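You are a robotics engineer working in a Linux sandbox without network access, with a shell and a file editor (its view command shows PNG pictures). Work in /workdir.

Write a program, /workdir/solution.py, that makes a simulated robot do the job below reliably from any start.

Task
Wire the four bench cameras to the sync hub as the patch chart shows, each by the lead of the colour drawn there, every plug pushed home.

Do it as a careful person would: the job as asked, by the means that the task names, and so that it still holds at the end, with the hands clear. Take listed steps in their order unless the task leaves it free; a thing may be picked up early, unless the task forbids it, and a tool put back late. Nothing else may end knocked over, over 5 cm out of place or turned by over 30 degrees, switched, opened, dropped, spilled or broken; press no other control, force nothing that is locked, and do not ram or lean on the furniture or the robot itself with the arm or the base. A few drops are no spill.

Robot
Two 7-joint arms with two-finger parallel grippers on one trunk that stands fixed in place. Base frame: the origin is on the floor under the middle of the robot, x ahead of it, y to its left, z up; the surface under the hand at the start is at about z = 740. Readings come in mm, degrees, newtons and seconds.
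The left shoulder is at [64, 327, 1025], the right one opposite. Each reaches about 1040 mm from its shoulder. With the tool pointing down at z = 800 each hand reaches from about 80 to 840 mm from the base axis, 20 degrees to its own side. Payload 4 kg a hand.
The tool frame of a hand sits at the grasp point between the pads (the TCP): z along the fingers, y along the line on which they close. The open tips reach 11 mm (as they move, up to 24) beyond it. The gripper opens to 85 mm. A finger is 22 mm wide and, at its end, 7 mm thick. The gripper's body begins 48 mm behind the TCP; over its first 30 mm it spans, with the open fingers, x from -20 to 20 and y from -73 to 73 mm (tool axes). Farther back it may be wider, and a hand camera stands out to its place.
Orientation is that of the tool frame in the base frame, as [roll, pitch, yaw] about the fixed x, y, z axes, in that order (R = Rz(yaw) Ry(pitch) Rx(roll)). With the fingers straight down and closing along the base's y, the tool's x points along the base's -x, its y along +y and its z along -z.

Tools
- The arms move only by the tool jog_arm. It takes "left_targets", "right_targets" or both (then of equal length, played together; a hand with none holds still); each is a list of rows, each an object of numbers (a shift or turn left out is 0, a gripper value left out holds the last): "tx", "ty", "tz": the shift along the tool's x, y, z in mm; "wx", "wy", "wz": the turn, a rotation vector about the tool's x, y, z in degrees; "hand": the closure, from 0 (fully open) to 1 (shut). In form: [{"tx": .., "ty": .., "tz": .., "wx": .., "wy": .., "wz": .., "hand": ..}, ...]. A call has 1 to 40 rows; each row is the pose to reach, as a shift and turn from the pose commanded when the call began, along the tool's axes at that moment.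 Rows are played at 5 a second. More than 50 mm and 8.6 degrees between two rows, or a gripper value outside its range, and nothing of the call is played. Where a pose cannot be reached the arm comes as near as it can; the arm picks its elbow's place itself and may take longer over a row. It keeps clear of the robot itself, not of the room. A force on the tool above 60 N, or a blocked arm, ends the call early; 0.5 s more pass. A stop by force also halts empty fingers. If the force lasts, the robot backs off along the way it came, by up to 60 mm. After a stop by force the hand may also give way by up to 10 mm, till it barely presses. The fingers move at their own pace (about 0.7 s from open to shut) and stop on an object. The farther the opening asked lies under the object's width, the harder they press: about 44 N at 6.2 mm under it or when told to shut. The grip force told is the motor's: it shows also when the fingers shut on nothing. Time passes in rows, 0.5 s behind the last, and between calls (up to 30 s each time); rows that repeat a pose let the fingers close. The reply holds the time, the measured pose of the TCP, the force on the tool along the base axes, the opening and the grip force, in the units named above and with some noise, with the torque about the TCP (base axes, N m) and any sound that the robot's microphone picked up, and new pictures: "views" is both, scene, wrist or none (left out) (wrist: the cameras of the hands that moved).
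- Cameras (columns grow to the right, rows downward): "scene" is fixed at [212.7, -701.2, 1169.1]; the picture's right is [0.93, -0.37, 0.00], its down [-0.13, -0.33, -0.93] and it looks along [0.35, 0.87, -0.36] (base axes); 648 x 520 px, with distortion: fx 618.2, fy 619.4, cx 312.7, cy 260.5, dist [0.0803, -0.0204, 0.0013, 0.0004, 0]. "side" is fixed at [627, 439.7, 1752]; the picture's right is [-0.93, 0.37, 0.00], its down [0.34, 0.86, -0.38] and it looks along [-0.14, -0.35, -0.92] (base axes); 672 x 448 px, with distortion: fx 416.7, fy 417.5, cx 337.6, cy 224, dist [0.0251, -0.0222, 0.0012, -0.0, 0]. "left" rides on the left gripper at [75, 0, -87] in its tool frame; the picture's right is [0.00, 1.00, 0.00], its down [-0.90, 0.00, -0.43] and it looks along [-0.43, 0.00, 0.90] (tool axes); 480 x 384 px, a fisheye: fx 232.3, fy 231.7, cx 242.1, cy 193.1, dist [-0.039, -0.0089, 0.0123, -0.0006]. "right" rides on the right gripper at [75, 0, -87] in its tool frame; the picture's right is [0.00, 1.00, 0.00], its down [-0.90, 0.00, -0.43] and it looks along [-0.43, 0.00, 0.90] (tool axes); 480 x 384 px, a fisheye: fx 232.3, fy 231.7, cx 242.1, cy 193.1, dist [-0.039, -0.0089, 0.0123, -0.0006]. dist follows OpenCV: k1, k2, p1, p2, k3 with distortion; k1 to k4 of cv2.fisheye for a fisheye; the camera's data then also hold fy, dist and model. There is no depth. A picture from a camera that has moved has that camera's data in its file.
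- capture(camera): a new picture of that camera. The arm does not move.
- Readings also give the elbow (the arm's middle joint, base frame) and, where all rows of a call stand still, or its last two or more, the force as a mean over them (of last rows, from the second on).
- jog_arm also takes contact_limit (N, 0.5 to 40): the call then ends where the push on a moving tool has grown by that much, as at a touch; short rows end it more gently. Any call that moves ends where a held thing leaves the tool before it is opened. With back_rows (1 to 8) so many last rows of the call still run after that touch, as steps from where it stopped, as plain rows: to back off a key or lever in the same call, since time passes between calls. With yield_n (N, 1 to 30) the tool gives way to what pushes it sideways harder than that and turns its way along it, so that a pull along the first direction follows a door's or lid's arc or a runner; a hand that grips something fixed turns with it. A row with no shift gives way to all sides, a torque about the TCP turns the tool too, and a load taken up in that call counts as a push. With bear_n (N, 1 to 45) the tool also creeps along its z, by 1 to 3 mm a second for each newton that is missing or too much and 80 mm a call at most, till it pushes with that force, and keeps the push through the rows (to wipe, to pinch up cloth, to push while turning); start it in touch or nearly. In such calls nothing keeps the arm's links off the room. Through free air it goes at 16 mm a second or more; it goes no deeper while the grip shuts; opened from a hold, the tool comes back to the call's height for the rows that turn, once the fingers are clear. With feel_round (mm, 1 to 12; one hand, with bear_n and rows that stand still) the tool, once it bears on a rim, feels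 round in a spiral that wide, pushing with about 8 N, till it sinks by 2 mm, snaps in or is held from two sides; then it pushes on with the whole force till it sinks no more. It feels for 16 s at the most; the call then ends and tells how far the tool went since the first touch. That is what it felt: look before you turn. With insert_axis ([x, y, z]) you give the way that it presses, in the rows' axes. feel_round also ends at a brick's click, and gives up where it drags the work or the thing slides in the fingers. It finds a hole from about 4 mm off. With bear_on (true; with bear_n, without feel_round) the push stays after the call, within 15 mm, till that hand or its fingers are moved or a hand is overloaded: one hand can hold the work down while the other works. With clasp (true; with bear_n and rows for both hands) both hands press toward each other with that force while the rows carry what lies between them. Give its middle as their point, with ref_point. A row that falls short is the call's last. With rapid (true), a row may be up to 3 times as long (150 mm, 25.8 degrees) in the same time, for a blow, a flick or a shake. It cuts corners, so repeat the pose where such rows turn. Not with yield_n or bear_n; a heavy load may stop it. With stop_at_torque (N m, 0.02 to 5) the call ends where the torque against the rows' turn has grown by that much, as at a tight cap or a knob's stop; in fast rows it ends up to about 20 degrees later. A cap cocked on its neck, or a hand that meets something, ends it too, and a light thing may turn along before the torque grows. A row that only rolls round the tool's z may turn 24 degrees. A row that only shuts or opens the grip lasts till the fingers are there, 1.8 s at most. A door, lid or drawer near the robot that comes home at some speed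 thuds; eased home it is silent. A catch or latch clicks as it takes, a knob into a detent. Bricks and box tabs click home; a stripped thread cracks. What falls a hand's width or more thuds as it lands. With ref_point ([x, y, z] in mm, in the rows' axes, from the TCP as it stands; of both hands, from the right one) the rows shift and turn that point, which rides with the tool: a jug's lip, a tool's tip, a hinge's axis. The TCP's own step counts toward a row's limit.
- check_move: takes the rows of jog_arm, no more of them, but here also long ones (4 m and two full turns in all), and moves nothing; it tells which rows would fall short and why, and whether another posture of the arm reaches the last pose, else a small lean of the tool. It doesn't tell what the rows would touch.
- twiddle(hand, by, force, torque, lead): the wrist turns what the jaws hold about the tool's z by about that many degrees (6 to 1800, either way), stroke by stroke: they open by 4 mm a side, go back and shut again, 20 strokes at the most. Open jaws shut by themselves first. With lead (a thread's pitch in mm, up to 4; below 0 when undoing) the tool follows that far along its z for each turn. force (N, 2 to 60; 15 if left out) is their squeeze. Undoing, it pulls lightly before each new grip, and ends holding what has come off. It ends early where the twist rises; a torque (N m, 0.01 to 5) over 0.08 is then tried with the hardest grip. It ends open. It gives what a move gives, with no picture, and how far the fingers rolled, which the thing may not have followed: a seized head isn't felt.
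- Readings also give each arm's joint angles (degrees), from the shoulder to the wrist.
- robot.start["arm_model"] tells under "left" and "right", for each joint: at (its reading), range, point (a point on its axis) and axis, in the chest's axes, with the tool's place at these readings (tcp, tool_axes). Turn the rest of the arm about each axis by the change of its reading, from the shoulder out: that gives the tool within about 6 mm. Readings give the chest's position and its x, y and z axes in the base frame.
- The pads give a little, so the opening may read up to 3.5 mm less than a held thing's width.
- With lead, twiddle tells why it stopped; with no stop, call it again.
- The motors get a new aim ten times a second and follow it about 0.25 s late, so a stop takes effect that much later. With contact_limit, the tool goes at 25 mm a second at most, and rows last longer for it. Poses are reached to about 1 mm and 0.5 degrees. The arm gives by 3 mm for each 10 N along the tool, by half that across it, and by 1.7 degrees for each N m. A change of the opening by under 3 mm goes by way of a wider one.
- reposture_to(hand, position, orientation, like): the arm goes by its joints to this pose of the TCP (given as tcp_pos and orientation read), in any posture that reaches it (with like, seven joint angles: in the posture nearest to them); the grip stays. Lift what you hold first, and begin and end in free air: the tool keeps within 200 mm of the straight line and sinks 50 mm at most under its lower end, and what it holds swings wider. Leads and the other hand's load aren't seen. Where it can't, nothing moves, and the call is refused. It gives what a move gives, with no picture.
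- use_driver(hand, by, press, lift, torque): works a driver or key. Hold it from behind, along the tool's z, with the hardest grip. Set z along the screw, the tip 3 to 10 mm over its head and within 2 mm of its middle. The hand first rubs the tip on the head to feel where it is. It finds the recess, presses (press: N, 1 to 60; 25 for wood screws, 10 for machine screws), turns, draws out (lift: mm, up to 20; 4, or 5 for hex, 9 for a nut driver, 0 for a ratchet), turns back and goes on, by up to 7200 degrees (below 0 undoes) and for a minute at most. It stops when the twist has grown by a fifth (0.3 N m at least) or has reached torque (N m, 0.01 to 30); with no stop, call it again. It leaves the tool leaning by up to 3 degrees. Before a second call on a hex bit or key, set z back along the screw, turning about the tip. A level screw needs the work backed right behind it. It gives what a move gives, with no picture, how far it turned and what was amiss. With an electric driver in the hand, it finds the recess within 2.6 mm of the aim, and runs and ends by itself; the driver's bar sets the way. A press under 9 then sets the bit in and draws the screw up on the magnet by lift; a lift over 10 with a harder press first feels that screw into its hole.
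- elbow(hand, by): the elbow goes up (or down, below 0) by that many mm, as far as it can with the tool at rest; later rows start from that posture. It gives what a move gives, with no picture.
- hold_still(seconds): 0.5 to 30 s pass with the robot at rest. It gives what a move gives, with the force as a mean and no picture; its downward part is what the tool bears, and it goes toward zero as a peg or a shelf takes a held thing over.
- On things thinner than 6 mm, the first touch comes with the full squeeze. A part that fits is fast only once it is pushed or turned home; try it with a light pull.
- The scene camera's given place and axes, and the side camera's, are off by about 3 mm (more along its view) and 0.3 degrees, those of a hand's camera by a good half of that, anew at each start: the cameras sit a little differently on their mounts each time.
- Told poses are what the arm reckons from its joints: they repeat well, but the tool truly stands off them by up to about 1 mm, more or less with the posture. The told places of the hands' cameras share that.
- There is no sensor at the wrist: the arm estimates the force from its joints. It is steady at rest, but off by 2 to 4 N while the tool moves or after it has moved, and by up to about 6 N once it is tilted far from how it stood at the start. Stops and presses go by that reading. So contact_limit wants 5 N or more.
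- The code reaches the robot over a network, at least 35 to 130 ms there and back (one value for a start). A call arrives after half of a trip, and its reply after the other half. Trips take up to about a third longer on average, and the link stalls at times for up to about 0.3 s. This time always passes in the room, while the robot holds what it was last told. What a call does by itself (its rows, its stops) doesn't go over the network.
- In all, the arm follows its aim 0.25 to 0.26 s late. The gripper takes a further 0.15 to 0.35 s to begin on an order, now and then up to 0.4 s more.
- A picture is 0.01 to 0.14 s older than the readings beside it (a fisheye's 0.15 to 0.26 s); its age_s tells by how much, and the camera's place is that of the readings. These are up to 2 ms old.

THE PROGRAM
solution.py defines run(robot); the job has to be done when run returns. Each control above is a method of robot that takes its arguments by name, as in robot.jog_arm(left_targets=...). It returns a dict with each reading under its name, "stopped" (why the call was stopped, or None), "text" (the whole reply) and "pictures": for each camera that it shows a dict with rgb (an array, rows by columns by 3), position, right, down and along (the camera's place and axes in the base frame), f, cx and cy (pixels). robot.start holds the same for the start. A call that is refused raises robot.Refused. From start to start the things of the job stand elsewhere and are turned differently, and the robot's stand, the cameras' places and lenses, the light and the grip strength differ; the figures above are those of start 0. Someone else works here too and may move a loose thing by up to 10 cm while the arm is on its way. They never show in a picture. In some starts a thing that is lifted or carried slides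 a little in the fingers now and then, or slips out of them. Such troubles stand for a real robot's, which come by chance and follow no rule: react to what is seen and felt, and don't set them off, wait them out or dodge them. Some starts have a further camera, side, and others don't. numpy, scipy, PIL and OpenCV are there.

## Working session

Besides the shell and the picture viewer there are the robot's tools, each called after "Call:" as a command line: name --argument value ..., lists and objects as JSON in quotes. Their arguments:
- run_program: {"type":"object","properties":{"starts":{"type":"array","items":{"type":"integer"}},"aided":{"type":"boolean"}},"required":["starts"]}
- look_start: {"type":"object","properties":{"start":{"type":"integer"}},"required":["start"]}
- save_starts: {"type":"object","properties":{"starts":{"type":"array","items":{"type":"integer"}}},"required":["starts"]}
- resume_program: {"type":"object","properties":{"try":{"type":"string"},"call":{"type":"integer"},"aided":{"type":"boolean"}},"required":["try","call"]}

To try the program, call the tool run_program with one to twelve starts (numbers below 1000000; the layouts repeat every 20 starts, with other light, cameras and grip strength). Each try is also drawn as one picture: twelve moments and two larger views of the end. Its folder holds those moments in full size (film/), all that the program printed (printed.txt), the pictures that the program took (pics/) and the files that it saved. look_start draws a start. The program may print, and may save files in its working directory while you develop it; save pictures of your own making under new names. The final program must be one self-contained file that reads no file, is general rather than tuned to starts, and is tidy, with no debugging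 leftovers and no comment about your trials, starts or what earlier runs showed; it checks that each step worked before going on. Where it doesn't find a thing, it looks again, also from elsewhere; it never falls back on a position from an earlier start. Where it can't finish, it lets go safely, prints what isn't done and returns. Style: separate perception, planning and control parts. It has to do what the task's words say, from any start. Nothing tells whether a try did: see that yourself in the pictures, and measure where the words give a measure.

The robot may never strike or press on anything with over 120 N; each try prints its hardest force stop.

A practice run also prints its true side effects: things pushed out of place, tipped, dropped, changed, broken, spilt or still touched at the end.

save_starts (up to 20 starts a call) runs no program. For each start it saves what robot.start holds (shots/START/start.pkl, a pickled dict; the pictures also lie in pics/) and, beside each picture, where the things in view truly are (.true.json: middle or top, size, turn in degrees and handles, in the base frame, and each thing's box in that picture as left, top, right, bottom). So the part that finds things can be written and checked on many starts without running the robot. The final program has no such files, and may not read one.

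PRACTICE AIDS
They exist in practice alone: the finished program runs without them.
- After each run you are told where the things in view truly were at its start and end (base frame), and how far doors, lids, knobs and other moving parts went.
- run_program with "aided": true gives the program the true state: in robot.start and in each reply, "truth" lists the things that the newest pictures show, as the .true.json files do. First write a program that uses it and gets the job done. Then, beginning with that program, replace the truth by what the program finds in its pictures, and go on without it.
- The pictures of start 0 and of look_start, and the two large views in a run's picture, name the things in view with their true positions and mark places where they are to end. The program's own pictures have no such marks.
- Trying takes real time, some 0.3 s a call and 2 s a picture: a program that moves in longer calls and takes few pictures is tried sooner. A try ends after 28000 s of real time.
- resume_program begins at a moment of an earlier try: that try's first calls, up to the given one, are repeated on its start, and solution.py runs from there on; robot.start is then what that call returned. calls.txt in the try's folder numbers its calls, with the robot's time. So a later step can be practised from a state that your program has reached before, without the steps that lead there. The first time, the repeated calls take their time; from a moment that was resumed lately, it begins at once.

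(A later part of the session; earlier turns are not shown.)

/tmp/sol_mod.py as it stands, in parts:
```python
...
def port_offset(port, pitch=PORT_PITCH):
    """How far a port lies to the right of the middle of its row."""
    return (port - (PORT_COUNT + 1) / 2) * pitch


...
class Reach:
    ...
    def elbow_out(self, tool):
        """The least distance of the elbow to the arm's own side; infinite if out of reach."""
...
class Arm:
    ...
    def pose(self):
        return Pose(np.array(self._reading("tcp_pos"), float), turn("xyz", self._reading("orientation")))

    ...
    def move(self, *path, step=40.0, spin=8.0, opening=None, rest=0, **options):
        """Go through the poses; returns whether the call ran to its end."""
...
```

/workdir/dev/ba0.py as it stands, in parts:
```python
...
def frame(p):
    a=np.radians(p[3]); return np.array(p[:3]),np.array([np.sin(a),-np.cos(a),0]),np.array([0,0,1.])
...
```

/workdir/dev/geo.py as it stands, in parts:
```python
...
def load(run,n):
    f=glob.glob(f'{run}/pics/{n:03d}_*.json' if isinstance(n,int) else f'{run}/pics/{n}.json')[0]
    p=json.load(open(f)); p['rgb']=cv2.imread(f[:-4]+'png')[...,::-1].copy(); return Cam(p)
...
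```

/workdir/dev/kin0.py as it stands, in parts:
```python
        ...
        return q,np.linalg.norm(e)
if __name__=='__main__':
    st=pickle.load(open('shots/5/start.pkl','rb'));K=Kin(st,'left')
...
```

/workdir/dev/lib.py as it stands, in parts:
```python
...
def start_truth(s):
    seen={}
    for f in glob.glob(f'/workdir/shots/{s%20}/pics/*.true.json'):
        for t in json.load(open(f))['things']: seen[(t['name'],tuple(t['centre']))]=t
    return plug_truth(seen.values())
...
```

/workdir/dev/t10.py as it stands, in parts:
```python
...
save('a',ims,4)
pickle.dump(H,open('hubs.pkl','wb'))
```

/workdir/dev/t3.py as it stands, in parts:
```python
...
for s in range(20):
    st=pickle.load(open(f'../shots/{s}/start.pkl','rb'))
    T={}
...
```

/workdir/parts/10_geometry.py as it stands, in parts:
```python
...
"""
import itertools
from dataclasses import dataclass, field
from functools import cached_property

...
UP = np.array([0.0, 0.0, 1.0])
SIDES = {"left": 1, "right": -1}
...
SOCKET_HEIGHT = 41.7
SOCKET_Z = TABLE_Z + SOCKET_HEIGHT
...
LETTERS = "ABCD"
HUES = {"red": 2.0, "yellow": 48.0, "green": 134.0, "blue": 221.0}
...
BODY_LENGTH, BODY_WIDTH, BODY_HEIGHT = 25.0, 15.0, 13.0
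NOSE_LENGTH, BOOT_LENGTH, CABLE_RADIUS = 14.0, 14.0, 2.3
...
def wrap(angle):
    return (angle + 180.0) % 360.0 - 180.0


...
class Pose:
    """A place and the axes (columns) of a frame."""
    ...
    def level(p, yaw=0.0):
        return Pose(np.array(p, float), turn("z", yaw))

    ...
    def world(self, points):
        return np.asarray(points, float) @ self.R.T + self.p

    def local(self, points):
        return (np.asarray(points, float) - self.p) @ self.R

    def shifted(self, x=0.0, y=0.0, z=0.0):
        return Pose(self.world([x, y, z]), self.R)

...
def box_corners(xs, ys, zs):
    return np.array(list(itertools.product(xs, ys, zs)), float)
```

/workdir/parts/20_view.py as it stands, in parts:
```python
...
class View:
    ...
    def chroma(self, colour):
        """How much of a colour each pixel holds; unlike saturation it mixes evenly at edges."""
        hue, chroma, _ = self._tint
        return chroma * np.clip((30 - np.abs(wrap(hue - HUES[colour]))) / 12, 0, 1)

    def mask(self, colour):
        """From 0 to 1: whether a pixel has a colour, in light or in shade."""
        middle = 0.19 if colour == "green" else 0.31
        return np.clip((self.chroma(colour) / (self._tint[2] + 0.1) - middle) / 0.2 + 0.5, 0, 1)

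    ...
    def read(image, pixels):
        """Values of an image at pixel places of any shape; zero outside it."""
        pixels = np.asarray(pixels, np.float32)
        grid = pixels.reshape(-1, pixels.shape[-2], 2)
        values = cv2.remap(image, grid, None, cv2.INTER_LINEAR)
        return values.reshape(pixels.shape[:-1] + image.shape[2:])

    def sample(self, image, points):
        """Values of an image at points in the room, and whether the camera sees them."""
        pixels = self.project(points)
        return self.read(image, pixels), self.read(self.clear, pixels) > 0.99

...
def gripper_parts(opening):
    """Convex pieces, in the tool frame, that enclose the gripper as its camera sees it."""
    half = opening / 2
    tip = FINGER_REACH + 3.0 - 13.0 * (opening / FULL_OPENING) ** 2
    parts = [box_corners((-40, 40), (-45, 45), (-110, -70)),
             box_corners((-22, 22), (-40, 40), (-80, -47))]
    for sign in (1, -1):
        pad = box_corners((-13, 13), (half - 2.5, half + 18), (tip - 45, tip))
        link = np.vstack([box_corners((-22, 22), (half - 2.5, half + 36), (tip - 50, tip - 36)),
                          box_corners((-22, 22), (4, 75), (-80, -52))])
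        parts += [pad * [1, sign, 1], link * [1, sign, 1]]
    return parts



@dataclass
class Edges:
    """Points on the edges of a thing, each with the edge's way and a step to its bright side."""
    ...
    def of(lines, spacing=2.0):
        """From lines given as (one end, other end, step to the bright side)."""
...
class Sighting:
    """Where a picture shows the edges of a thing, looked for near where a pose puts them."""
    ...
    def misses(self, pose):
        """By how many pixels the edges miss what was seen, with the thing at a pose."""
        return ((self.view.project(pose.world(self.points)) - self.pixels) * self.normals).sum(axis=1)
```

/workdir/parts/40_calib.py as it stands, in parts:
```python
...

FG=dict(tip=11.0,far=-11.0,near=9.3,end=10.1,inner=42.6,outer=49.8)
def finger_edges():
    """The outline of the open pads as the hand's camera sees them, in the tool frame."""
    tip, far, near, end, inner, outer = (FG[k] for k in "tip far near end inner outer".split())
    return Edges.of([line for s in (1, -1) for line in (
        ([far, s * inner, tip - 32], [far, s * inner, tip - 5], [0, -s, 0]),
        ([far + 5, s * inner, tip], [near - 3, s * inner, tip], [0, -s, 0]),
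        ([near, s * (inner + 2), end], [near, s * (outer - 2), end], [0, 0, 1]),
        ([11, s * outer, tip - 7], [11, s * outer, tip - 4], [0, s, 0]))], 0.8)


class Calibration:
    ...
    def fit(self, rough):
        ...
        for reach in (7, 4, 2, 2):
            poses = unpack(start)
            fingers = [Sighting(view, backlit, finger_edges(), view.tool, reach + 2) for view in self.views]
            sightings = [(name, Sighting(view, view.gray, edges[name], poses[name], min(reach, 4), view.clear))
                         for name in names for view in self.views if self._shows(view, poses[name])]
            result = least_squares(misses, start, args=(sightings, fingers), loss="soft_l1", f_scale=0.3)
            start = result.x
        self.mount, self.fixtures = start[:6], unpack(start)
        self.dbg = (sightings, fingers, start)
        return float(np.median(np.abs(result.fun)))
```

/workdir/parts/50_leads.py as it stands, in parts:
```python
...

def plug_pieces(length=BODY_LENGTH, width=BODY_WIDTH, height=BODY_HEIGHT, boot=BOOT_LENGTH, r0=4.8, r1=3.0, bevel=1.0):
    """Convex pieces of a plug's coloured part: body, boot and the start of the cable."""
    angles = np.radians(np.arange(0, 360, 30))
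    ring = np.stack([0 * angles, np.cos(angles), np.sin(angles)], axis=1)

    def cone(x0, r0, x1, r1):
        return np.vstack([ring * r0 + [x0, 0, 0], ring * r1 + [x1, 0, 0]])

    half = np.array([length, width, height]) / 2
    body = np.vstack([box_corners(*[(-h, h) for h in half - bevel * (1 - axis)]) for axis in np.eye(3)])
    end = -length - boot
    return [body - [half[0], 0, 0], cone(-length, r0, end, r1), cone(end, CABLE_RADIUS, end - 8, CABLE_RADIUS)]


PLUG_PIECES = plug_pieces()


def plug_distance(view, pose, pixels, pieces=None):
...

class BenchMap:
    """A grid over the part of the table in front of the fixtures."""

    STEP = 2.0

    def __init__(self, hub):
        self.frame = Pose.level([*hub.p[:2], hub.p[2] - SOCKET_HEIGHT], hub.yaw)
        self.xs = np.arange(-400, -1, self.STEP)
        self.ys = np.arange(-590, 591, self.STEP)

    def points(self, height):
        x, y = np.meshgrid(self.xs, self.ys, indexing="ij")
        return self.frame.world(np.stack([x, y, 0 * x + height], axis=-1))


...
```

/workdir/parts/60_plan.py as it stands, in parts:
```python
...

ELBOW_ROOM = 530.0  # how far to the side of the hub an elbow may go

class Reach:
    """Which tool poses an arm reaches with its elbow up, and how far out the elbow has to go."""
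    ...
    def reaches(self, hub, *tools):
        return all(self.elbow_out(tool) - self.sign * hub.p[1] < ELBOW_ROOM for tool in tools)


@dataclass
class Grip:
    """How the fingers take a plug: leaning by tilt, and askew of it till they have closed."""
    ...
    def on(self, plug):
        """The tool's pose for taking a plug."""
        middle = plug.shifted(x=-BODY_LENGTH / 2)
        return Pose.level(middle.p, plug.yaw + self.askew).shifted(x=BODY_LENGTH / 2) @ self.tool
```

```bash
cd /workdir && python3 - <<'EOF'
import re
p='parts/10_geometry.py'; s=open(p).read()
s=s.replace("from dataclasses import dataclass, field\nfrom functools import cached_property","from dataclasses import dataclass, replace\nfrom functools import cached_property, lru_cache")
open(p,'w').write(s)

p='parts/40_calib.py'; s=open(p).read()
s=s.replace('''FG=dict(tip=11.0,far=-11.0,near=9.3,end=10.1,inner=42.6,outer=49.8)
''','')
s=s.replace('''(FG[k] for k in "tip far near end inner outer".split())''','11.0, -11.0, 9.3, 10.1, 42.6, 49.8')
s=s.replace("        self.dbg = (sightings, fingers, start)\n","")
open(p,'w').write(s)

p='parts/20_view.py'; s=open(p).read()
s=s.replace("    return parts\n\n\n\n","    return parts\n\n\n")
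open(p,'w').write(s)

p='parts/50_leads.py'; s=open(p).read()
s=s.replace("def plug_pieces(length=BODY_LENGTH, width=BODY_WIDTH, height=BODY_HEIGHT, boot=BOOT_LENGTH, r0=4.8, r1=3.0, bevel=1.0):","def plug_pieces():")
s=s.replace('''    half = np.array([length, width, height]) / 2
    body = np.vstack([box_corners(*[(-h, h) for h in half - bevel * (1 - axis)]) for axis in np.eye(3)])
    end = -length - boot
    return [body - [half[0], 0, 0], cone(-length, r0, end, r1), cone(end, CABLE_RADIUS, end - 8, CABLE_RADIUS)]
''','''    half, bevel = np.array([BODY_LENGTH, BODY_WIDTH, BODY_HEIGHT]) / 2, 1.0
    body = np.vstack([box_corners(*[(-h, h) for h in half - bevel * (1 - axis)]) for axis in np.eye(3)])
    end = -BODY_LENGTH - BOOT_LENGTH
    return [body - [half[0], 0, 0], cone(-BODY_LENGTH, 4.8, end, 3.0),
            cone(end, CABLE_RADIUS, end - 8, CABLE_RADIUS)]
''')
s=s.replace('''PLUG_PIECES = plug_pieces()
''','''PLUG_PIECES = plug_pieces()
PLUG_FRONT = Edges.of([([0, -4, BODY_HEIGHT / 2], [0, 4, BODY_HEIGHT / 2], [-1, 0, 0])], 1.0)
''')
s=s.replace('''class BenchMap:
    """A grid over the part of the table in front of the fixtures."""
''','''def plug_advance(view, colour, pose):
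    """How far ahead of a pose the picture shows a plug's front edge; None if it shows none."""
    edge = Sighting(view, view.chroma(colour), PLUG_FRONT, pose, 10)
    if edge.share < 0.6:
        return None
    here, ahead = np.median(edge.misses(pose)), np.median(edge.misses(pose.shifted(x=1)))
    return float(here / (here - ahead))


def plug_cover(view, colour, pose):
    """From 0 to 1: how much of a colour lies where the fingers would take a plug."""
    x, y = np.meshgrid(np.arange(-30.0, 8), np.arange(-17.0, 18))
    area = view.sample(view.mask(colour), pose.world(np.stack([x, y, 0 * x], axis=-1)))[0].sum()
    return float(np.clip((area - 20) / 60, 0, 1))


class BenchMap:
    """The part of the table in front of the fixtures; a place on it is (x, y, yaw) from the hub."""
''')
s=s.replace('''    def points(self, height):
''','''    def place(self, pose):
        return (*np.round(self.frame.local(pose.p)[:2]), round(wrap(pose.yaw - self.frame.yaw)))

    def plug_at(self, place, height=BODY_HEIGHT / 2):
        return self.frame @ Pose.level([*place[:2], height], place[2])

    def points(self, height):
''')
open(p,'w').write(s)

p='parts/60_plan.py'; s=open(p).read()
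s=s.replace("@dataclass\nclass Grip","@dataclass(frozen=True)\nclass Grip")
open(p,'w').write(s)
EOF
cat > parts/65_order.py <<'EOF'


# ======================================================================================
# Planning: the order of the moves
# ======================================================================================

CABLE_LENGTH = 440.0  # between the boots
MAX_SPAN = 350.0  # plugs farther apart than this drag each other
LEFT, RIGHT = 0, 1


@dataclass(frozen=True)
class Lead:
    """For a lead's left and right plug: its socket, its place and whether it is in that socket.

    The left plug gets the left socket, so that the cable neither twists nor loops.
    """

    colour: str
    sockets: tuple
    places: tuple
    seated: tuple

    def after(self, end, place, seated):
        places, flags = list(self.places), list(self.seated)
        places[end], flags[end] = place, seated
        return replace(self, places=tuple(places), seated=tuple(flags))

    def allows(self, end, place):
        """Whether one plug can go to a place while the other stays where it is."""
        dx, dy, _ = np.subtract(place, self.places[1 - end])
        return 70 < np.hypot(dx, dy) < MAX_SPAN and (dy if end == LEFT else -dy) > 30

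    def resting_yaw(self, end, x, y):
        """The heading at which the cable lets a plug lie at a spot, in steps of 15 degrees."""
        outward = 1 if end == LEFT else -1
        dx, dy = np.subtract((x, y), self.places[1 - end][:2]) * outward
        yaw = np.degrees(np.arctan2(-dx, dy)) + outward * 0.25 * max(np.hypot(dx, dy) - 200, 0)
        return 15 * round(np.clip(yaw, -45, 45) / 15)


@dataclass(frozen=True)
class Move:
    """A hand takes one end of a lead to its socket, or else lays it down at a spot."""

    colour: str
    end: int
    side: str
    grip: Grip
    spot: tuple
    socket: str


def along_plugs(places, distances):
    """Points, as x + iy, at so many mm ahead of the fronts of plugs at places."""
    places = np.asarray(places, float)
    return places[..., :1] + 1j * places[..., 1:2] + np.exp(1j * np.radians(places[..., 2:])) * distances


def lead_courses(places):
    """Points, as x + iy, along leads that bend as little as they can between their two plugs."""
    places = np.asarray(places, float)
    plugs = along_plugs(places, np.linspace(NOSE_LENGTH, -BODY_LENGTH - BOOT_LENGTH, 4))
    first, last = np.radians(places[:, LEFT, 2:]), np.radians(places[:, RIGHT, 2:])
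    share = (np.arange(24) + 0.5) / 24
    bends = np.sin(np.pi * np.outer([1, 2], share))
    heading = first + np.pi + (last - first + np.pi) * share
    for _ in range(10):
        steps = np.exp(1j * heading) * CABLE_LENGTH / len(share)
        miss = plugs[:, RIGHT, -1:] - plugs[:, LEFT, -1:] - steps.sum(axis=1, keepdims=True)
        effect = 1j * steps @ bends.T
        normal = (effect[:, :, None].conj() * effect[:, None]).real + 1000 * np.eye(2)
        amounts = np.linalg.solve(normal, (effect.conj() * miss).real[..., None])[..., 0]
        heading = heading + np.clip(amounts, -0.5, 0.5) @ bends
    return np.hstack([plugs[:, LEFT], plugs[:, LEFT, -1:] + steps.cumsum(axis=1), plugs[:, RIGHT]])


def likely_cover(courses, middles):
    """From 0 to 1: how likely leads along courses lie in the way of taking plugs."""
    return np.clip((55 - np.abs(courses - middles).min(axis=-1)) / 35, 0, 1)


@dataclass
class Outlook:
    """The bench after some moves; cover[lead, end, other] tells how another lead hides a plug."""

    leads: tuple
    courses: np.ndarray
    cover: np.ndarray
    moves: tuple = ()
    cost: float = 0.0
    estimate: float = 0.0


class Planner:
    """Searches for few moves that seat all plugs and lay no cable over a plug that is still loose.

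    A plug that no one hand can take to its socket is first laid down where the other reaches it.
    """

    BEAM, SPOTS_KEPT, COVER_COST = 24, 3, 3.0
    SPOTS = list(itertools.product((-80, -120, -160, -195), range(-400, 401, 32)))
    TILT_COSTS = {15: 0.0, 5: 0.15, -5: 0.3, -15: 0.4}
    ZONE = 130.0  # how far beyond the hub's middle a hand may go

    def __init__(self, reaches, bench, sockets):
        """sockets gives, by name, each socket's place and the sides that know it closely."""
        self.reaches, self.bench, self.sockets = reaches, bench, sockets
        self.setbacks = {}

    def note_setback(self, move):
        key = (move.colour, move.end, move.side, move.grip.tilt)
        self.setbacks[key] = self.setbacks.get(key, 0) + 1

    @lru_cache(maxsize=None)
    def _grips(self, place, askews=(0,), height=BODY_HEIGHT / 2):
        """The grips with which the hands reach a plug at a place, by (side, tilt)."""
        plug, found = self.bench.plug_at(place, height), {}
        for (side, reach), tilt, askew in itertools.product(self.reaches.items(), self.TILT_COSTS, askews):
            if (side, tilt) in found or reach.sign * place[1] < -self.ZONE or (tilt < 0 and place[0] > -70):
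                continue
            grip = Grip(tilt, askew * reach.sign)
            if reach.reaches(self.bench.frame, grip.on(plug), grip.on(plug).moved(HOVER * UP)):
                found[side, tilt] = grip
        return found

    @lru_cache(maxsize=None)
    def _ways(self, start, spot=None, socket=None):
        """The sides and grips that take a plug from a place to a spot or into a socket."""
        if socket:
            place, sides = self.sockets[socket]
            ends = [way for way in self._grips(place, height=SOCKET_HEIGHT) if way[0] in sides]
        else:
            ends = self._grips(spot)
        return [(side, grip) for (side, tilt), grip in self._grips(start, (0, 10, 20, -20)).items()
                if (side, tilt) in ends]

    def _moves_left(self, lead):
        loose = [end for end in (LEFT, RIGHT) if not lead.seated[end]]
        direct = [end for end in loose if self._ways(lead.places[end], socket=lead.sockets[end])]
        ready = len(loose) < 2 or any(lead.allows(end, self.sockets[lead.sockets[end]][0]) for end in direct)
        return len(loose) + max(len(loose) - len(direct), not ready)

    def _options(self, lead, end):
        """Each move of one plug, with the lead after it, its cost and the moves then left."""
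        def way_cost(way):
            side, grip = way
            setbacks = self.setbacks.get((lead.colour, end, side, grip.tilt), 0)
            return self.TILT_COSTS[grip.tilt] + 0.01 * abs(grip.askew) + 0.4 * setbacks

        socket = lead.sockets[end]
        targets = [(self.sockets[socket][0], socket)]
        targets += [((x, y, lead.resting_yaw(end, x, y)), None) for x, y in self.SPOTS]
        options = []
        for place, socket in targets:
            spot = None if socket else place
            allowed = lead.allows(end, place) or (socket and lead.seated[1 - end])
            ways = self._ways(lead.places[end], spot, socket) if allowed else []
            if ways:
                way, after = min(ways, key=way_cost), lead.after(end, place, bool(socket))
                span = np.hypot(*np.subtract(*after.places)[:2])
                cost = 1 + way_cost(way) + (0 if socket else 0.2 + max(span - 280, 0) / 200)
                options.append((Move(lead.colour, end, *way, spot, socket), after, cost,
                                self._moves_left(after)))
        return options

    def _followers(self, outlook, index, end, options, courses):
        """The outlooks after the most promising moves of one plug."""
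        moves, afters, costs, moves_left = zip(*options)
        others = [lead for k, lead in enumerate(outlook.leads) if k != index]
        middles = along_plugs([lead.places for lead in outlook.leads], -BODY_LENGTH / 2)
        moved = along_plugs([after.places[end] for after in afters], -BODY_LENGTH / 2)
        cover = np.repeat(outlook.cover[None], len(moves), axis=0)
        cover[:, :, :, index] = likely_cover(courses[:, None, None], middles)
        cover[:, index, end] = likely_cover(outlook.courses, moved[:, None])
        cover[:, index, :, index] = 0
        seated = np.repeat([[lead.seated for lead in outlook.leads]], len(moves), axis=0)
        seated[:, index] = [after.seated for after in afters]
        cover[seated] = 0

        overhang = np.maximum(-300 - courses.real.min(axis=1), 0) / 100
        costs = outlook.cost + np.array(costs) + overhang + self.COVER_COST * outlook.cover[index, end].max()
        lasting = np.where(seated.all(axis=2), 1.0, 0.4)[:, None, None]
        estimates = (costs + moves_left + sum(map(self._moves_left, others))
                     + self.COVER_COST * (cover * lasting).max(axis=3).sum(axis=(1, 2)))
        for k in {0, *np.argsort(estimates)[:self.SPOTS_KEPT]}:
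            leads, all_courses = list(outlook.leads), outlook.courses.copy()
            leads[index], all_courses[index] = afters[k], courses[k]
            yield Outlook(tuple(leads), all_courses, cover[k], outlook.moves + (moves[k],), costs[k], estimates[k])

    def plan(self, leads, cover):
        """The moves of the best plan found, which may stop short of the whole job."""
        @lru_cache(maxsize=None)
        def options(lead, end):
            found = self._options(lead, end)
            return found and (found, lead_courses([after.places for _, after, _, _ in found]))

        def progress(outlook):
            return -sum(sum(lead.seated) for lead in outlook.leads), outlook.cost

        best = Outlook(tuple(leads), lead_courses([lead.places for lead in leads]), cover)
        beam = [best]
        for _ in range(4 * len(leads)):
            followers = [follower for outlook in beam for index, lead in enumerate(outlook.leads)
                         for end in (LEFT, RIGHT) if not lead.seated[end] and options(lead, end)
                         for follower in self._followers(outlook, index, end, *options(lead, end))]
            best = min([best] + followers, key=progress)
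            bound = best.cost if all(all(lead.seated) for lead in best.leads) else np.inf
            distinct = {f.leads: f for f in sorted(followers, key=lambda f: -f.estimate) if f.estimate < bound}
            beam = sorted(distinct.values(), key=lambda f: f.estimate)[:self.BEAM]
        return best.moves
EOF
sed -i 's/^ELBOW_ROOM = 530.0  # how far to the side of the hub an elbow may go/&\nHOVER = 75.0  # how far above a plug a hand stops to look at it/' parts/60_plan.py
cd dev && cat > t14.py <<'EOF'
from lib import *
H=pickle.load(open('hubs.pkl','rb'))
SOCK={'A':310,'B':190,'C':-190,'D':-310,**{str(k):-port_offset(k) for k in range(1,7)}}
W={'yellow':('A','3'),'red':('B','5'),'green':('2','C'),'blue':('4','D')}
def setup(s):
    st=pickle.load(open(f'../shots/{s}/start.pkl','rb'))
    B=BenchMap(Pose.level([*H[s],SOCKET_Z]))
    P=Planner({k:Reach(st,k) for k in SIDES},B,{n:((0,y,0),['left','right'] if n not in LETTERS else ['left' if y>0 else 'right']) for n,y in SOCK.items()})
    T=start_truth(s);leads=[]
    for c in HUES:
        ps=sorted([B.place(p) for cc,p,_ in T if cc==c],key=lambda q:-q[1])
        leads.append(Lead(c,W[c],tuple(ps),(False,False)))
    return P,leads
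if __name__=='__main__':
  for s in range(20):
    P,leads=setup(s)
    C=lead_courses([l.places for l in leads]); M=along_plugs([l.places for l in leads],-12.5)
    d=np.abs(C[None,None]-M[:,:,None]).min(-1); cover=np.clip((25-d)/10,0,1)
    for k in range(4): cover[k,:,k]=0
    t=time.time(); mv=P.plan(leads,cover)
    print(s,H[s].round(),f'{time.time()-t:.1f}s',' '.join(f"{m.colour[0]}{'LR'[m.end]}{m.side[0]}{'' if m.grip==Grip(15,0) else (m.grip.tilt,m.grip.askew)}>{m.socket or m.spot}".replace(' ','') for m in mv))
EOF
python3 t14.py
```

```text
0 [659.  78.] 1.8s yRl>3 rLr>(-160,-16,45) bLl>4 rRr>5 bRr>D yLl>(-120,112,45) gRl>(-120,16,-45) rLl>B gLl>2 gRr>C yLl>A
1 [560.  78.] 2.0s yRl>3 bLl>4 rLr>(-160,-16,30) rRr>5 bRr>D rLl>B yLl>A
2 [608. -21.] 1.9s yRl>3 gRl>(-160,16,-30) yLl>A gLl>2 gRr>C rLr>(-195,48,45) bLl>4 bRr>(-80,-272,-30) rRr>5 rLl>B bRr>D
3 [560. -20.] 1.9s gRl>(-80,176,-15) yRl>3 bLl>4 yLl>A rLr>(-195,16,45) rRr>5 bRr>D rLl>B
4 [510.  79.] 1.8s rLr>(-80,-240,15) bLl>4 yRl>3 yLl>(-80,144,30) bRr>D gRl>(-160,16,-30) gLl(5,0)>2 gRr>C yLl>A rRr>(-195,-272,-45) rLr>(-195,48,30) rRr>5 rLl>B
5 [510. -71.] 1.9s gRl>(-80,208,0) yLl>A yRl>3 bLl>4 bRr>(-80,-144,-30) rLr(5,0)>(-160,-16,30) rRr(5,0)>5 rLl>(-80,144,30) bRr>D gLl>(-195,272,45) gRl>(-160,16,0) gLl>2 gRr>C rLl>B
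6 [559. -20.] 1.9s gRl>(-80,208,15) yLl>A yRl>3 bLl>4 rLr>(-160,-16,30) bRr>D rRr>5 rLl>(-80,144,30) gRl>(-160,16,-45) gLl>2 gRr>C rLl>B
7 [560. -25.] 1.9s yRl>3 yLl>A gRl>(-160,-16,-45) gLl>2 rLr>(-80,-240,15) bRr>D bLl>4 gRr>C rRr(5,0)>(-195,-272,-45) rLr>(-195,48,30) rRr(15,-10)>5 rLl>B
8 [608. -22.] 1.9s gRl>(-160,16,-30) yRl>3 yLl>(-195,144,45) gLl>2 gRr>C yLl>A rLr(15,-10)>(-80,-240,30) bLl>4 bRr>D rRr(15,-20)>(-195,-272,-45) rLr>(-195,48,30) rRr>5 rLl>B
9 [707.  28.] 2.0s bRr>D bLl>(-80,-112,30) yRl>3 rLr>(-195,48,45) rRr>5 rLl>B gLl>(-80,336,30) bLl>4 yLl>(-80,112,45) gRl>(-120,16,-45) gLl>2 gRr>C yLl>A
10 [657.  28.] 1.9s bLl>4 gRl>(-160,-16,-30) yRl>3 gLl>2 yLl>A rLr>(-80,-208,0) bRr>D gRr>(-80,-144,-30) rLr>(-160,-16,45) rRr>5 rLl>B gRr>C
11 [706.  28.] 2.0s yRl>3 yLl>(-80,176,30) bLl>4 gRl>(-160,16,-30) gLl(15,10)>2 yLl>A rRr>(-80,-400,0) bRr>D rRr>(-195,-272,-45) gRr>C rLr>(-195,48,30) rRr>5 rLl>B
12 [659.  28.] 1.9s yLl>A yRl>(-195,144,-45) bLl>4 rLr>(-80,48,30) rRr>5 bRr>D rLl>(-80,144,30) gRl>(-160,-16,-30) yRl>3 gLl>2 gRr>C rLl>B
13 [658.  78.] 1.8s yRl>3 rLr>(-195,-16,45) bLl>4 bRr>D gRl>(-120,16,-30) rRr>5 gLl>2 rLl>B gRr>C yLl>A
14 [508. -72.] 1.5s bLl>4 rLr(5,0)>(-120,48,45) rRr>5 bRr>D yLl>(-80,400,30) rLl>B gRl>(-80,16,-30) gLl>2 yLl>A gRr>C yRl>3
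15 [558. -21.] 1.6s yRl>3 gRl>(-80,112,0) yLl>A bLl>4 rLr>(-160,-16,45) rRr>5 rLl>(-80,208,30) bRr>D gRl>(-160,16,-45) gLl>2 gRr>C rLl>B
16 [ 507. -121.] 1.5s bLl>4 yRl>3 rRr>(-80,-400,0) bRr>D gRl>(-195,-48,-45) gLl>2 yLl>A gRr>C
17 [610. -71.] 1.8s gRl>(-80,208,-15) bLl>4 yLl>A rLr>(-160,-16,30) yRl>3 bRr>(-160,-144,-45) rRr>5 rLl>(-80,144,30) bRr>D gLl(15,10)>(-195,272,45) gRl>(-160,16,0) gLl>2 gRr>C rLl>B
18 [708.  27.] 1.5s yLl>A bLl>(-80,112,0) yRl>3 rLr>(-120,-16,30) bLl>4 gRl>(-195,-16,-45) gLl>2 rRr>5 gRr>C rLl>B bRr>D
19 [658. -70.] 1.7s bLl>4 rLr>(-80,48,30) rRr>5 bRr>D yLl>A rLl>B yRl>3
```

```bash
cd /workdir/dev && cat > t15.py <<'EOF'
from t14 import *
for s in range(20):
    P,leads=setup(s)
    out=[]
    for l in leads:
        for e in (0,1):
            g=P._grips(l.places[e],(0,10,20,-20))
            best=min(g.items(),key=lambda kv:P.TILT_COSTS[kv[0][1]]+.01*abs(kv[1].askew),default=None)
            if best is None or best[1]!=Grip(15,0):
                pl=P.bench.plug_at(l.places[e]); side='left' if l.places[e][1]>0 else 'right'; R=P.reaches[side]
                out.append(f"{l.colour[0]}{'LR'[e]}{tuple(map(int,l.places[e]))}:{best and (best[0],best[1].askew)} e={[round(R.elbow_out(Grip(t,a*R.sign).on(pl))-R.sign*H[s][1],0) for t,a in ((15,0),(15,20),(15,-20),(5,0),(-5,0))]}")
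    sk={n:sorted(k for k in P._grips(p,height=SOCKET_HEIGHT) if k[0] in sd and k[1]==15) for n,(p,sd) in P.sockets.items()}
    print(s,H[s].round(),{n:''.join(k[0][0] for k in v) for n,v in sk.items() if n not in '16'},*out)
EOF
python3 t15.py | sed 's/np.float64//g'
```

```text
0 [659.  78.] {'A': 'l', 'B': 'l', 'C': 'r', 'D': 'r', '2': 'lr', '3': 'lr', '4': 'lr', '5': 'lr'}
1 [560.  78.] {'A': 'l', 'B': 'l', 'C': 'r', 'D': 'r', '2': 'lr', '3': 'lr', '4': 'lr', '5': 'lr'}
2 [608. -21.] {'A': 'l', 'B': 'l', 'C': 'r', 'D': 'r', '2': 'lr', '3': 'lr', '4': 'lr', '5': 'lr'}
3 [560. -20.] {'A': 'l', 'B': 'l', 'C': 'r', 'D': 'r', '2': 'lr', '3': 'lr', '4': 'lr', '5': 'lr'} gL(-51, 350, -34):(('left', 15), 10) e=[(518.0), (412.0), (inf), (515.0), (508.0)]
4 [510.  79.] {'A': 'l', 'B': 'l', 'C': 'r', 'D': 'r', '2': 'lr', '3': 'lr', '4': 'lr', '5': 'lr'} gL(-117, 304, 14):(('left', 5), 0) e=[(inf), (inf), (inf), (284.0), (304.0)]
5 [510. -71.] {'A': 'l', 'B': 'l', 'C': 'r', 'D': 'r', '2': 'lr', '3': 'lr', '4': 'lr', '5': 'lr'} rL(-98, -255, -16):(('right', 5), 0) e=[(inf), (211.0), (inf), (248.0), (260.0)] rR(-122, -332, -19):(('right', 5), 0) e=[(inf), (inf), (inf), (305.0), (327.0)]
6 [559. -20.] {'A': 'l', 'B': 'l', 'C': 'r', 'D': 'r', '2': 'lr', '3': 'lr', '4': 'lr', '5': 'lr'}
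7 [560. -25.] {'A': 'l', 'B': 'l', 'C': 'r', 'D': 'r', '2': 'lr', '3': 'lr', '4': 'lr', '5': 'lr'}
8 [608. -22.] {'A': 'l', 'B': 'l', 'C': 'r', 'D': 'r', '2': 'lr', '3': 'lr', '4': 'lr', '5': 'lr'} rL(-56, -306, 33):(('right', 15), -10) e=[(490.0), (377.0), (inf), (493.0), (488.0)] rR(-11, -373, 33):(('right', 15), -20) e=[(623.0), (473.0), (inf), (inf), (inf)]
9 [707.  28.] {'A': 'l', 'B': 'l', 'C': 'r', 'D': 'r', '2': 'lr', '3': 'lr', '4': 'lr', '5': 'lr'}
10 [657.  28.] {'A': 'l', 'B': 'l', 'C': 'r', 'D': 'r', '2': 'lr', '3': 'lr', '4': 'lr', '5': 'lr'}
11 [706.  28.] {'A': 'l', 'B': 'l', 'C': 'r', 'D': 'r', '2': 'lr', '3': 'lr', '4': 'lr', '5': 'lr'} gL(-130, 310, -32):(('left', 15), 10) e=[(506.0), (388.0), (inf), (505.0), (495.0)]
12 [659.  28.] {'A': 'l', 'B': 'l', 'C': 'r', 'D': 'r', '2': 'lr', '3': 'lr', '4': 'lr', '5': 'lr'}
13 [658.  78.] {'A': 'l', 'B': 'l', 'C': 'r', 'D': 'r', '2': 'lr', '3': 'lr', '4': 'lr', '5': 'lr'}
14 [508. -72.] {'A': 'l', 'B': 'l', 'C': 'r', 'D': 'r', '2': 'lr', '3': 'lr', '4': 'lr', '5': 'lr'} rL(-85, -211, 18):(('right', 5), 0) e=[(inf), (inf), (268.0), (276.0), (278.0)]
15 [558. -21.] {'A': 'l', 'B': 'l', 'C': 'r', 'D': 'r', '2': 'lr', '3': 'lr', '4': 'lr', '5': 'lr'}
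16 [ 507. -121.] {'A': 'l', 'B': 'l', 'C': 'r', 'D': 'r', '2': 'lr', '3': 'lr', '4': 'lr', '5': 'lr'}
17 [610. -71.] {'A': 'l', 'B': 'l', 'C': 'r', 'D': 'r', '2': 'lr', '3': 'lr', '4': 'lr', '5': 'lr'} gL(-37, 365, -25):(('left', 15), 10) e=[(506.0), (413.0), (649.0), (508.0), (503.0)]
18 [708.  27.] {'A': 'l', 'B': 'l', 'C': 'r', 'D': 'r', '2': 'lr', '3': 'lr', '4': 'lr', '5': 'lr'}
19 [658. -70.] {'A': 'l', 'B': 'l', 'C': 'r', 'D': 'r', '2': 'lr', '3': 'lr', '4': 'lr', '5': 'lr'}
```

```bash
cd /workdir && python3 - <<'EOF'
p='parts/65_order.py'; s=open(p).read()
s=s.replace("MAX_SPAN = 350.0","MAX_SPAN = 405.0")
s=s.replace('''        places, flags = list(self.places), list(self.seated)
        places[end], flags[end] = place, seated
        return replace(self, places=tuple(places), seated=tuple(flags))
''','''        """The lead once a plug is at a place; the cable turns the other plug if that is loose."""
        other, other_seated = self.places[1 - end], self.seated[1 - end]
        if not other_seated:
            other = resting_place(1 - end, other[:2], place, 75)
        order = 1 if end == LEFT else -1
        return replace(self, places=(place, other)[::order], seated=(seated, other_seated)[::order])
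''')
i=s.index("    def resting_yaw"); j=s.index("@dataclass(frozen=True)\nclass Move")
s=s[:i].rstrip()+"\n\n\n"+s[j:]
s=s.replace('''@dataclass(frozen=True)
class Lead:''','''def resting_place(end, spot, other, limit):
    """A plug's place at a spot, headed as its cable would turn it, to the nearest 15 degrees."""
    outward = 1 if end == LEFT else -1
    dx, dy = (spot[0] - other[0]) * outward, (spot[1] - other[1]) * outward
    yaw = math.degrees(math.atan2(-dx, dy)) + outward * 0.27 * max(math.hypot(dx, dy) - 200, 0)
    return (*spot, 15 * round(max(-limit, min(yaw, limit)) / 15))


@dataclass(frozen=True)
class Lead:''')
s=s.replace('''        dx, dy, _ = np.subtract(place, self.places[1 - end])
        return 70 < np.hypot(dx, dy) < MAX_SPAN and (dy if end == LEFT else -dy) > 30
''','''        other = self.places[1 - end]
        in_order = (place[1] - other[1]) * (1 if end == LEFT else -1) > 30
        return in_order and 70 < math.dist(place[:2], other[:2]) < MAX_SPAN
''')
s=s.replace("[((x, y, lead.resting_yaw(end, x, y)), None) for x, y in self.SPOTS]","[(resting_place(end, spot, lead.places[1 - end], 45), None) for spot in self.SPOTS]")
s=s.replace('''                span = np.hypot(*np.subtract(*after.places)[:2])
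                cost = 1 + way_cost(way) + (0 if socket else 0.2 + max(span - 280, 0) / 200)
''','''                span = math.dist(*(place[:2] for place in after.places))
                cost = 1 + way_cost(way) + (0 if socket else 0.2) + max(span - 300, 0) / 150
''')
s=s.replace('''        return len(loose) + max(len(loose) - len(direct), not ready)
''','''        way = sum(abs(lead.places[end][1] - self.sockets[lead.sockets[end]][0][1]) for end in loose)
        return len(loose) + 1.2 * max(len(loose) - len(direct), not ready) + way / 1000
''')
s=s.replace('''            distinct = {f.leads: f for f in sorted(followers, key=lambda f: -f.estimate) if f.estimate < bound}
            beam = sorted(distinct.values(), key=lambda f: f.estimate)[:self.BEAM]
''','''            beam = self._varied([f for f in followers if f.estimate < bound])
''')
s=s.replace('''    def plan(self, leads, cover):''','''    def _varied(self, outlooks):
        """The most promising outlooks, with only a few that have moved the same plugs."""
        groups = {}
        for outlook in sorted(outlooks, key=lambda o: o.estimate):
            group = groups.setdefault(frozenset((m.colour, m.end, m.socket) for m in outlook.moves), {})
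            if len(group) < 3:
                group.setdefault(outlook.leads, outlook)
        kept = [outlook for group in groups.values() for outlook in group.values()]
        return sorted(kept, key=lambda o: o.estimate)[:self.BEAM]

    def plan(self, leads, cover):''')
s=s.replace("BEAM, SPOTS_KEPT, COVER_COST = 24, 3, 3.0","BEAM, SPOTS_KEPT, COVER_COST = 60, 4, 3.0")
open(p,'w').write(s)
p='parts/10_geometry.py'; s=open(p).read()
s=s.replace("import itertools\n","import itertools\nimport math\n")
open(p,'w').write(s)
p='parts/50_leads.py'; s=open(p).read()
s=s.replace("return (*np.round(self.frame.local(pose.p)[:2]), round(wrap(pose.yaw - self.frame.yaw)))","return tuple(map(round, [*self.frame.local(pose.p)[:2], wrap(pose.yaw - self.frame.yaw)]))")
open(p,'w').write(s)
EOF
cd dev && python3 t14.py
```

```text
0 [659.  78.] 2.3s yRl>3 gRl>(-195,16,-45) gLl>2 yLl>A gRr>C bLl>4 rLr>(-80,112,45) rRr>5 bRr>D rLl>B
1 [560.  78.] 2.2s yRl>3 rLr>(-160,80,45) bLl>4 rRr>5 bRr>D rLl>(-120,176,45) gRl>(-160,16,-45) yLl>A gLl>2 gRr>C rLl>B
2 [608. -21.] 2.2s bLl>4 yRl>3 rLr>(-160,16,30) rRr>5 rLl>B bRr>D gRl>(-120,16,-30) gLl>2 gRr>C yLl>A
3 [560. -20.] 2.3s yRl>3 gRl>(-195,16,-45) yLl>A gLl>2 rLr>(-120,-16,30) rRr>(-80,-240,0) bRr>D rRr>5 gRr>C rLl>B bLl>4
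4 [510.  79.] 2.4s bLl>4 gRl>(-160,16,-30) yRl>3 gLl(5,0)>2 gRr>C yLl>A rLr>(-120,-16,45) rRr>5 rLl>B bRr>D
5 [510. -71.] 2.3s gRl>(-160,16,-45) yLl>A yRl>3 gLl>2 gRr>C bLl>4 rLr(5,0)>(-120,-16,30) rRr(5,0)>5 rLl>B bRr>D
6 [559. -20.] 2.3s yRr>(-80,-176,-30) bLl>4 rLr>(-195,-16,45) bRr>D rRr(15,-10)>5 rLl>B yRr>3 gRl>(-120,16,-45) gLl>2 gRr>C yLl>A
7 [560. -25.] 2.4s yLl>A yRl>3 rLr>(-120,-16,45) gRl>(-195,16,-45) gLl>2 bRr>D rRr>5 gRr>C rLl>B bLl>4
8 [608. -22.] 2.4s gRl>(-160,-16,-45) yLl>A yRl>(-160,208,-45) gLl>2 gRr>C yRl>3 bLl>(-80,112,15) rLr(15,-10)>(-80,-16,45) rRr>5 rLl>B bLl>4 bRr>D
9 [707.  28.] 2.4s gLl>(-80,368,30) yLl>A yRl>3 rLr>(-80,112,45) bLl>4 rRr>5 bRr>D gRl>(-160,-16,-45) gLl>2 gRr>C rLl>B
10 [657.  28.] 2.5s rLr>(-195,-16,45) rRr>5 bLl>4 bRr>D gRl>(-80,16,-15) gLl>2 yLl>A rLl>B gRr>C yRl>3
11 [706.  28.] 2.2s bLl>4 rLr>(-195,-16,45) rRr>5 bRr>D gRl>(-120,16,-30) yLl>A yRl>(-160,208,-45) gLl>2 rLl>B gRr>C yRl>3
12 [659.  28.] 2.6s gRl>(-195,-16,-45) gLl>2 yLl>A yRl>3 rLr>(-120,-16,30) bRr>(-80,-368,-15) rRr>5 gRr>C rLl>B bRr>D bLl>4
13 [658.  78.] 2.7s gRl>(-195,-16,-45) yLl>(-160,112,45) gLl>2 yLl>A yRl>3 rLr>(-120,-16,30) bLl>4 rRr>5 gRr>C rLl>B bRr>D
14 [508. -72.] 2.0s bLl>4 gRl>(-160,-48,-45) gLl>2 yLl>A rLr(5,0)>(-160,80,45) gRr>C rRr>5 bRr>D rLl>B yRl>3
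15 [558. -21.] 2.2s yRl>3 gRl>(-80,112,0) yLl>A bLl>4 rLr>(-160,-16,45) rRr>5 rLl>B bRr>D gRl>(-195,-48,-45) gLl>2 gRr>C
16 [ 507. -121.] 2.5s bLl>4 bRr>(-80,-144,-30) yRl>3 rLr>(-80,80,45) rRr>5 bRr>D gRl>(-80,-112,-45) rLl>B gLl>2 yLl>A gRr>C
17 [610. -71.] 2.4s bRr>D gRl>(-195,16,-45) yLl>A yRl>3 gLl>2 bLl>(-80,-112,30) rLr>(-120,-16,15) rRr>5 gRr>C rLl>B bLl>4
18 [708.  27.] 3.0s yLl>A bLl>4 bRr>(-80,-176,-30) gRl>(-160,-48,-45) yRl>3 rLr>(-195,80,45) rRr>5 bRr>D gLl>2 gRr>C rLl>B
19 [658. -70.] 2.7s gRl>(-80,16,-45) yLl>A rLr>(-160,16,45) rRr>(-80,-208,15) bRr>D bLl>4 rRr>5 rLl>B gLl>2 gRr>C yRl>3
```

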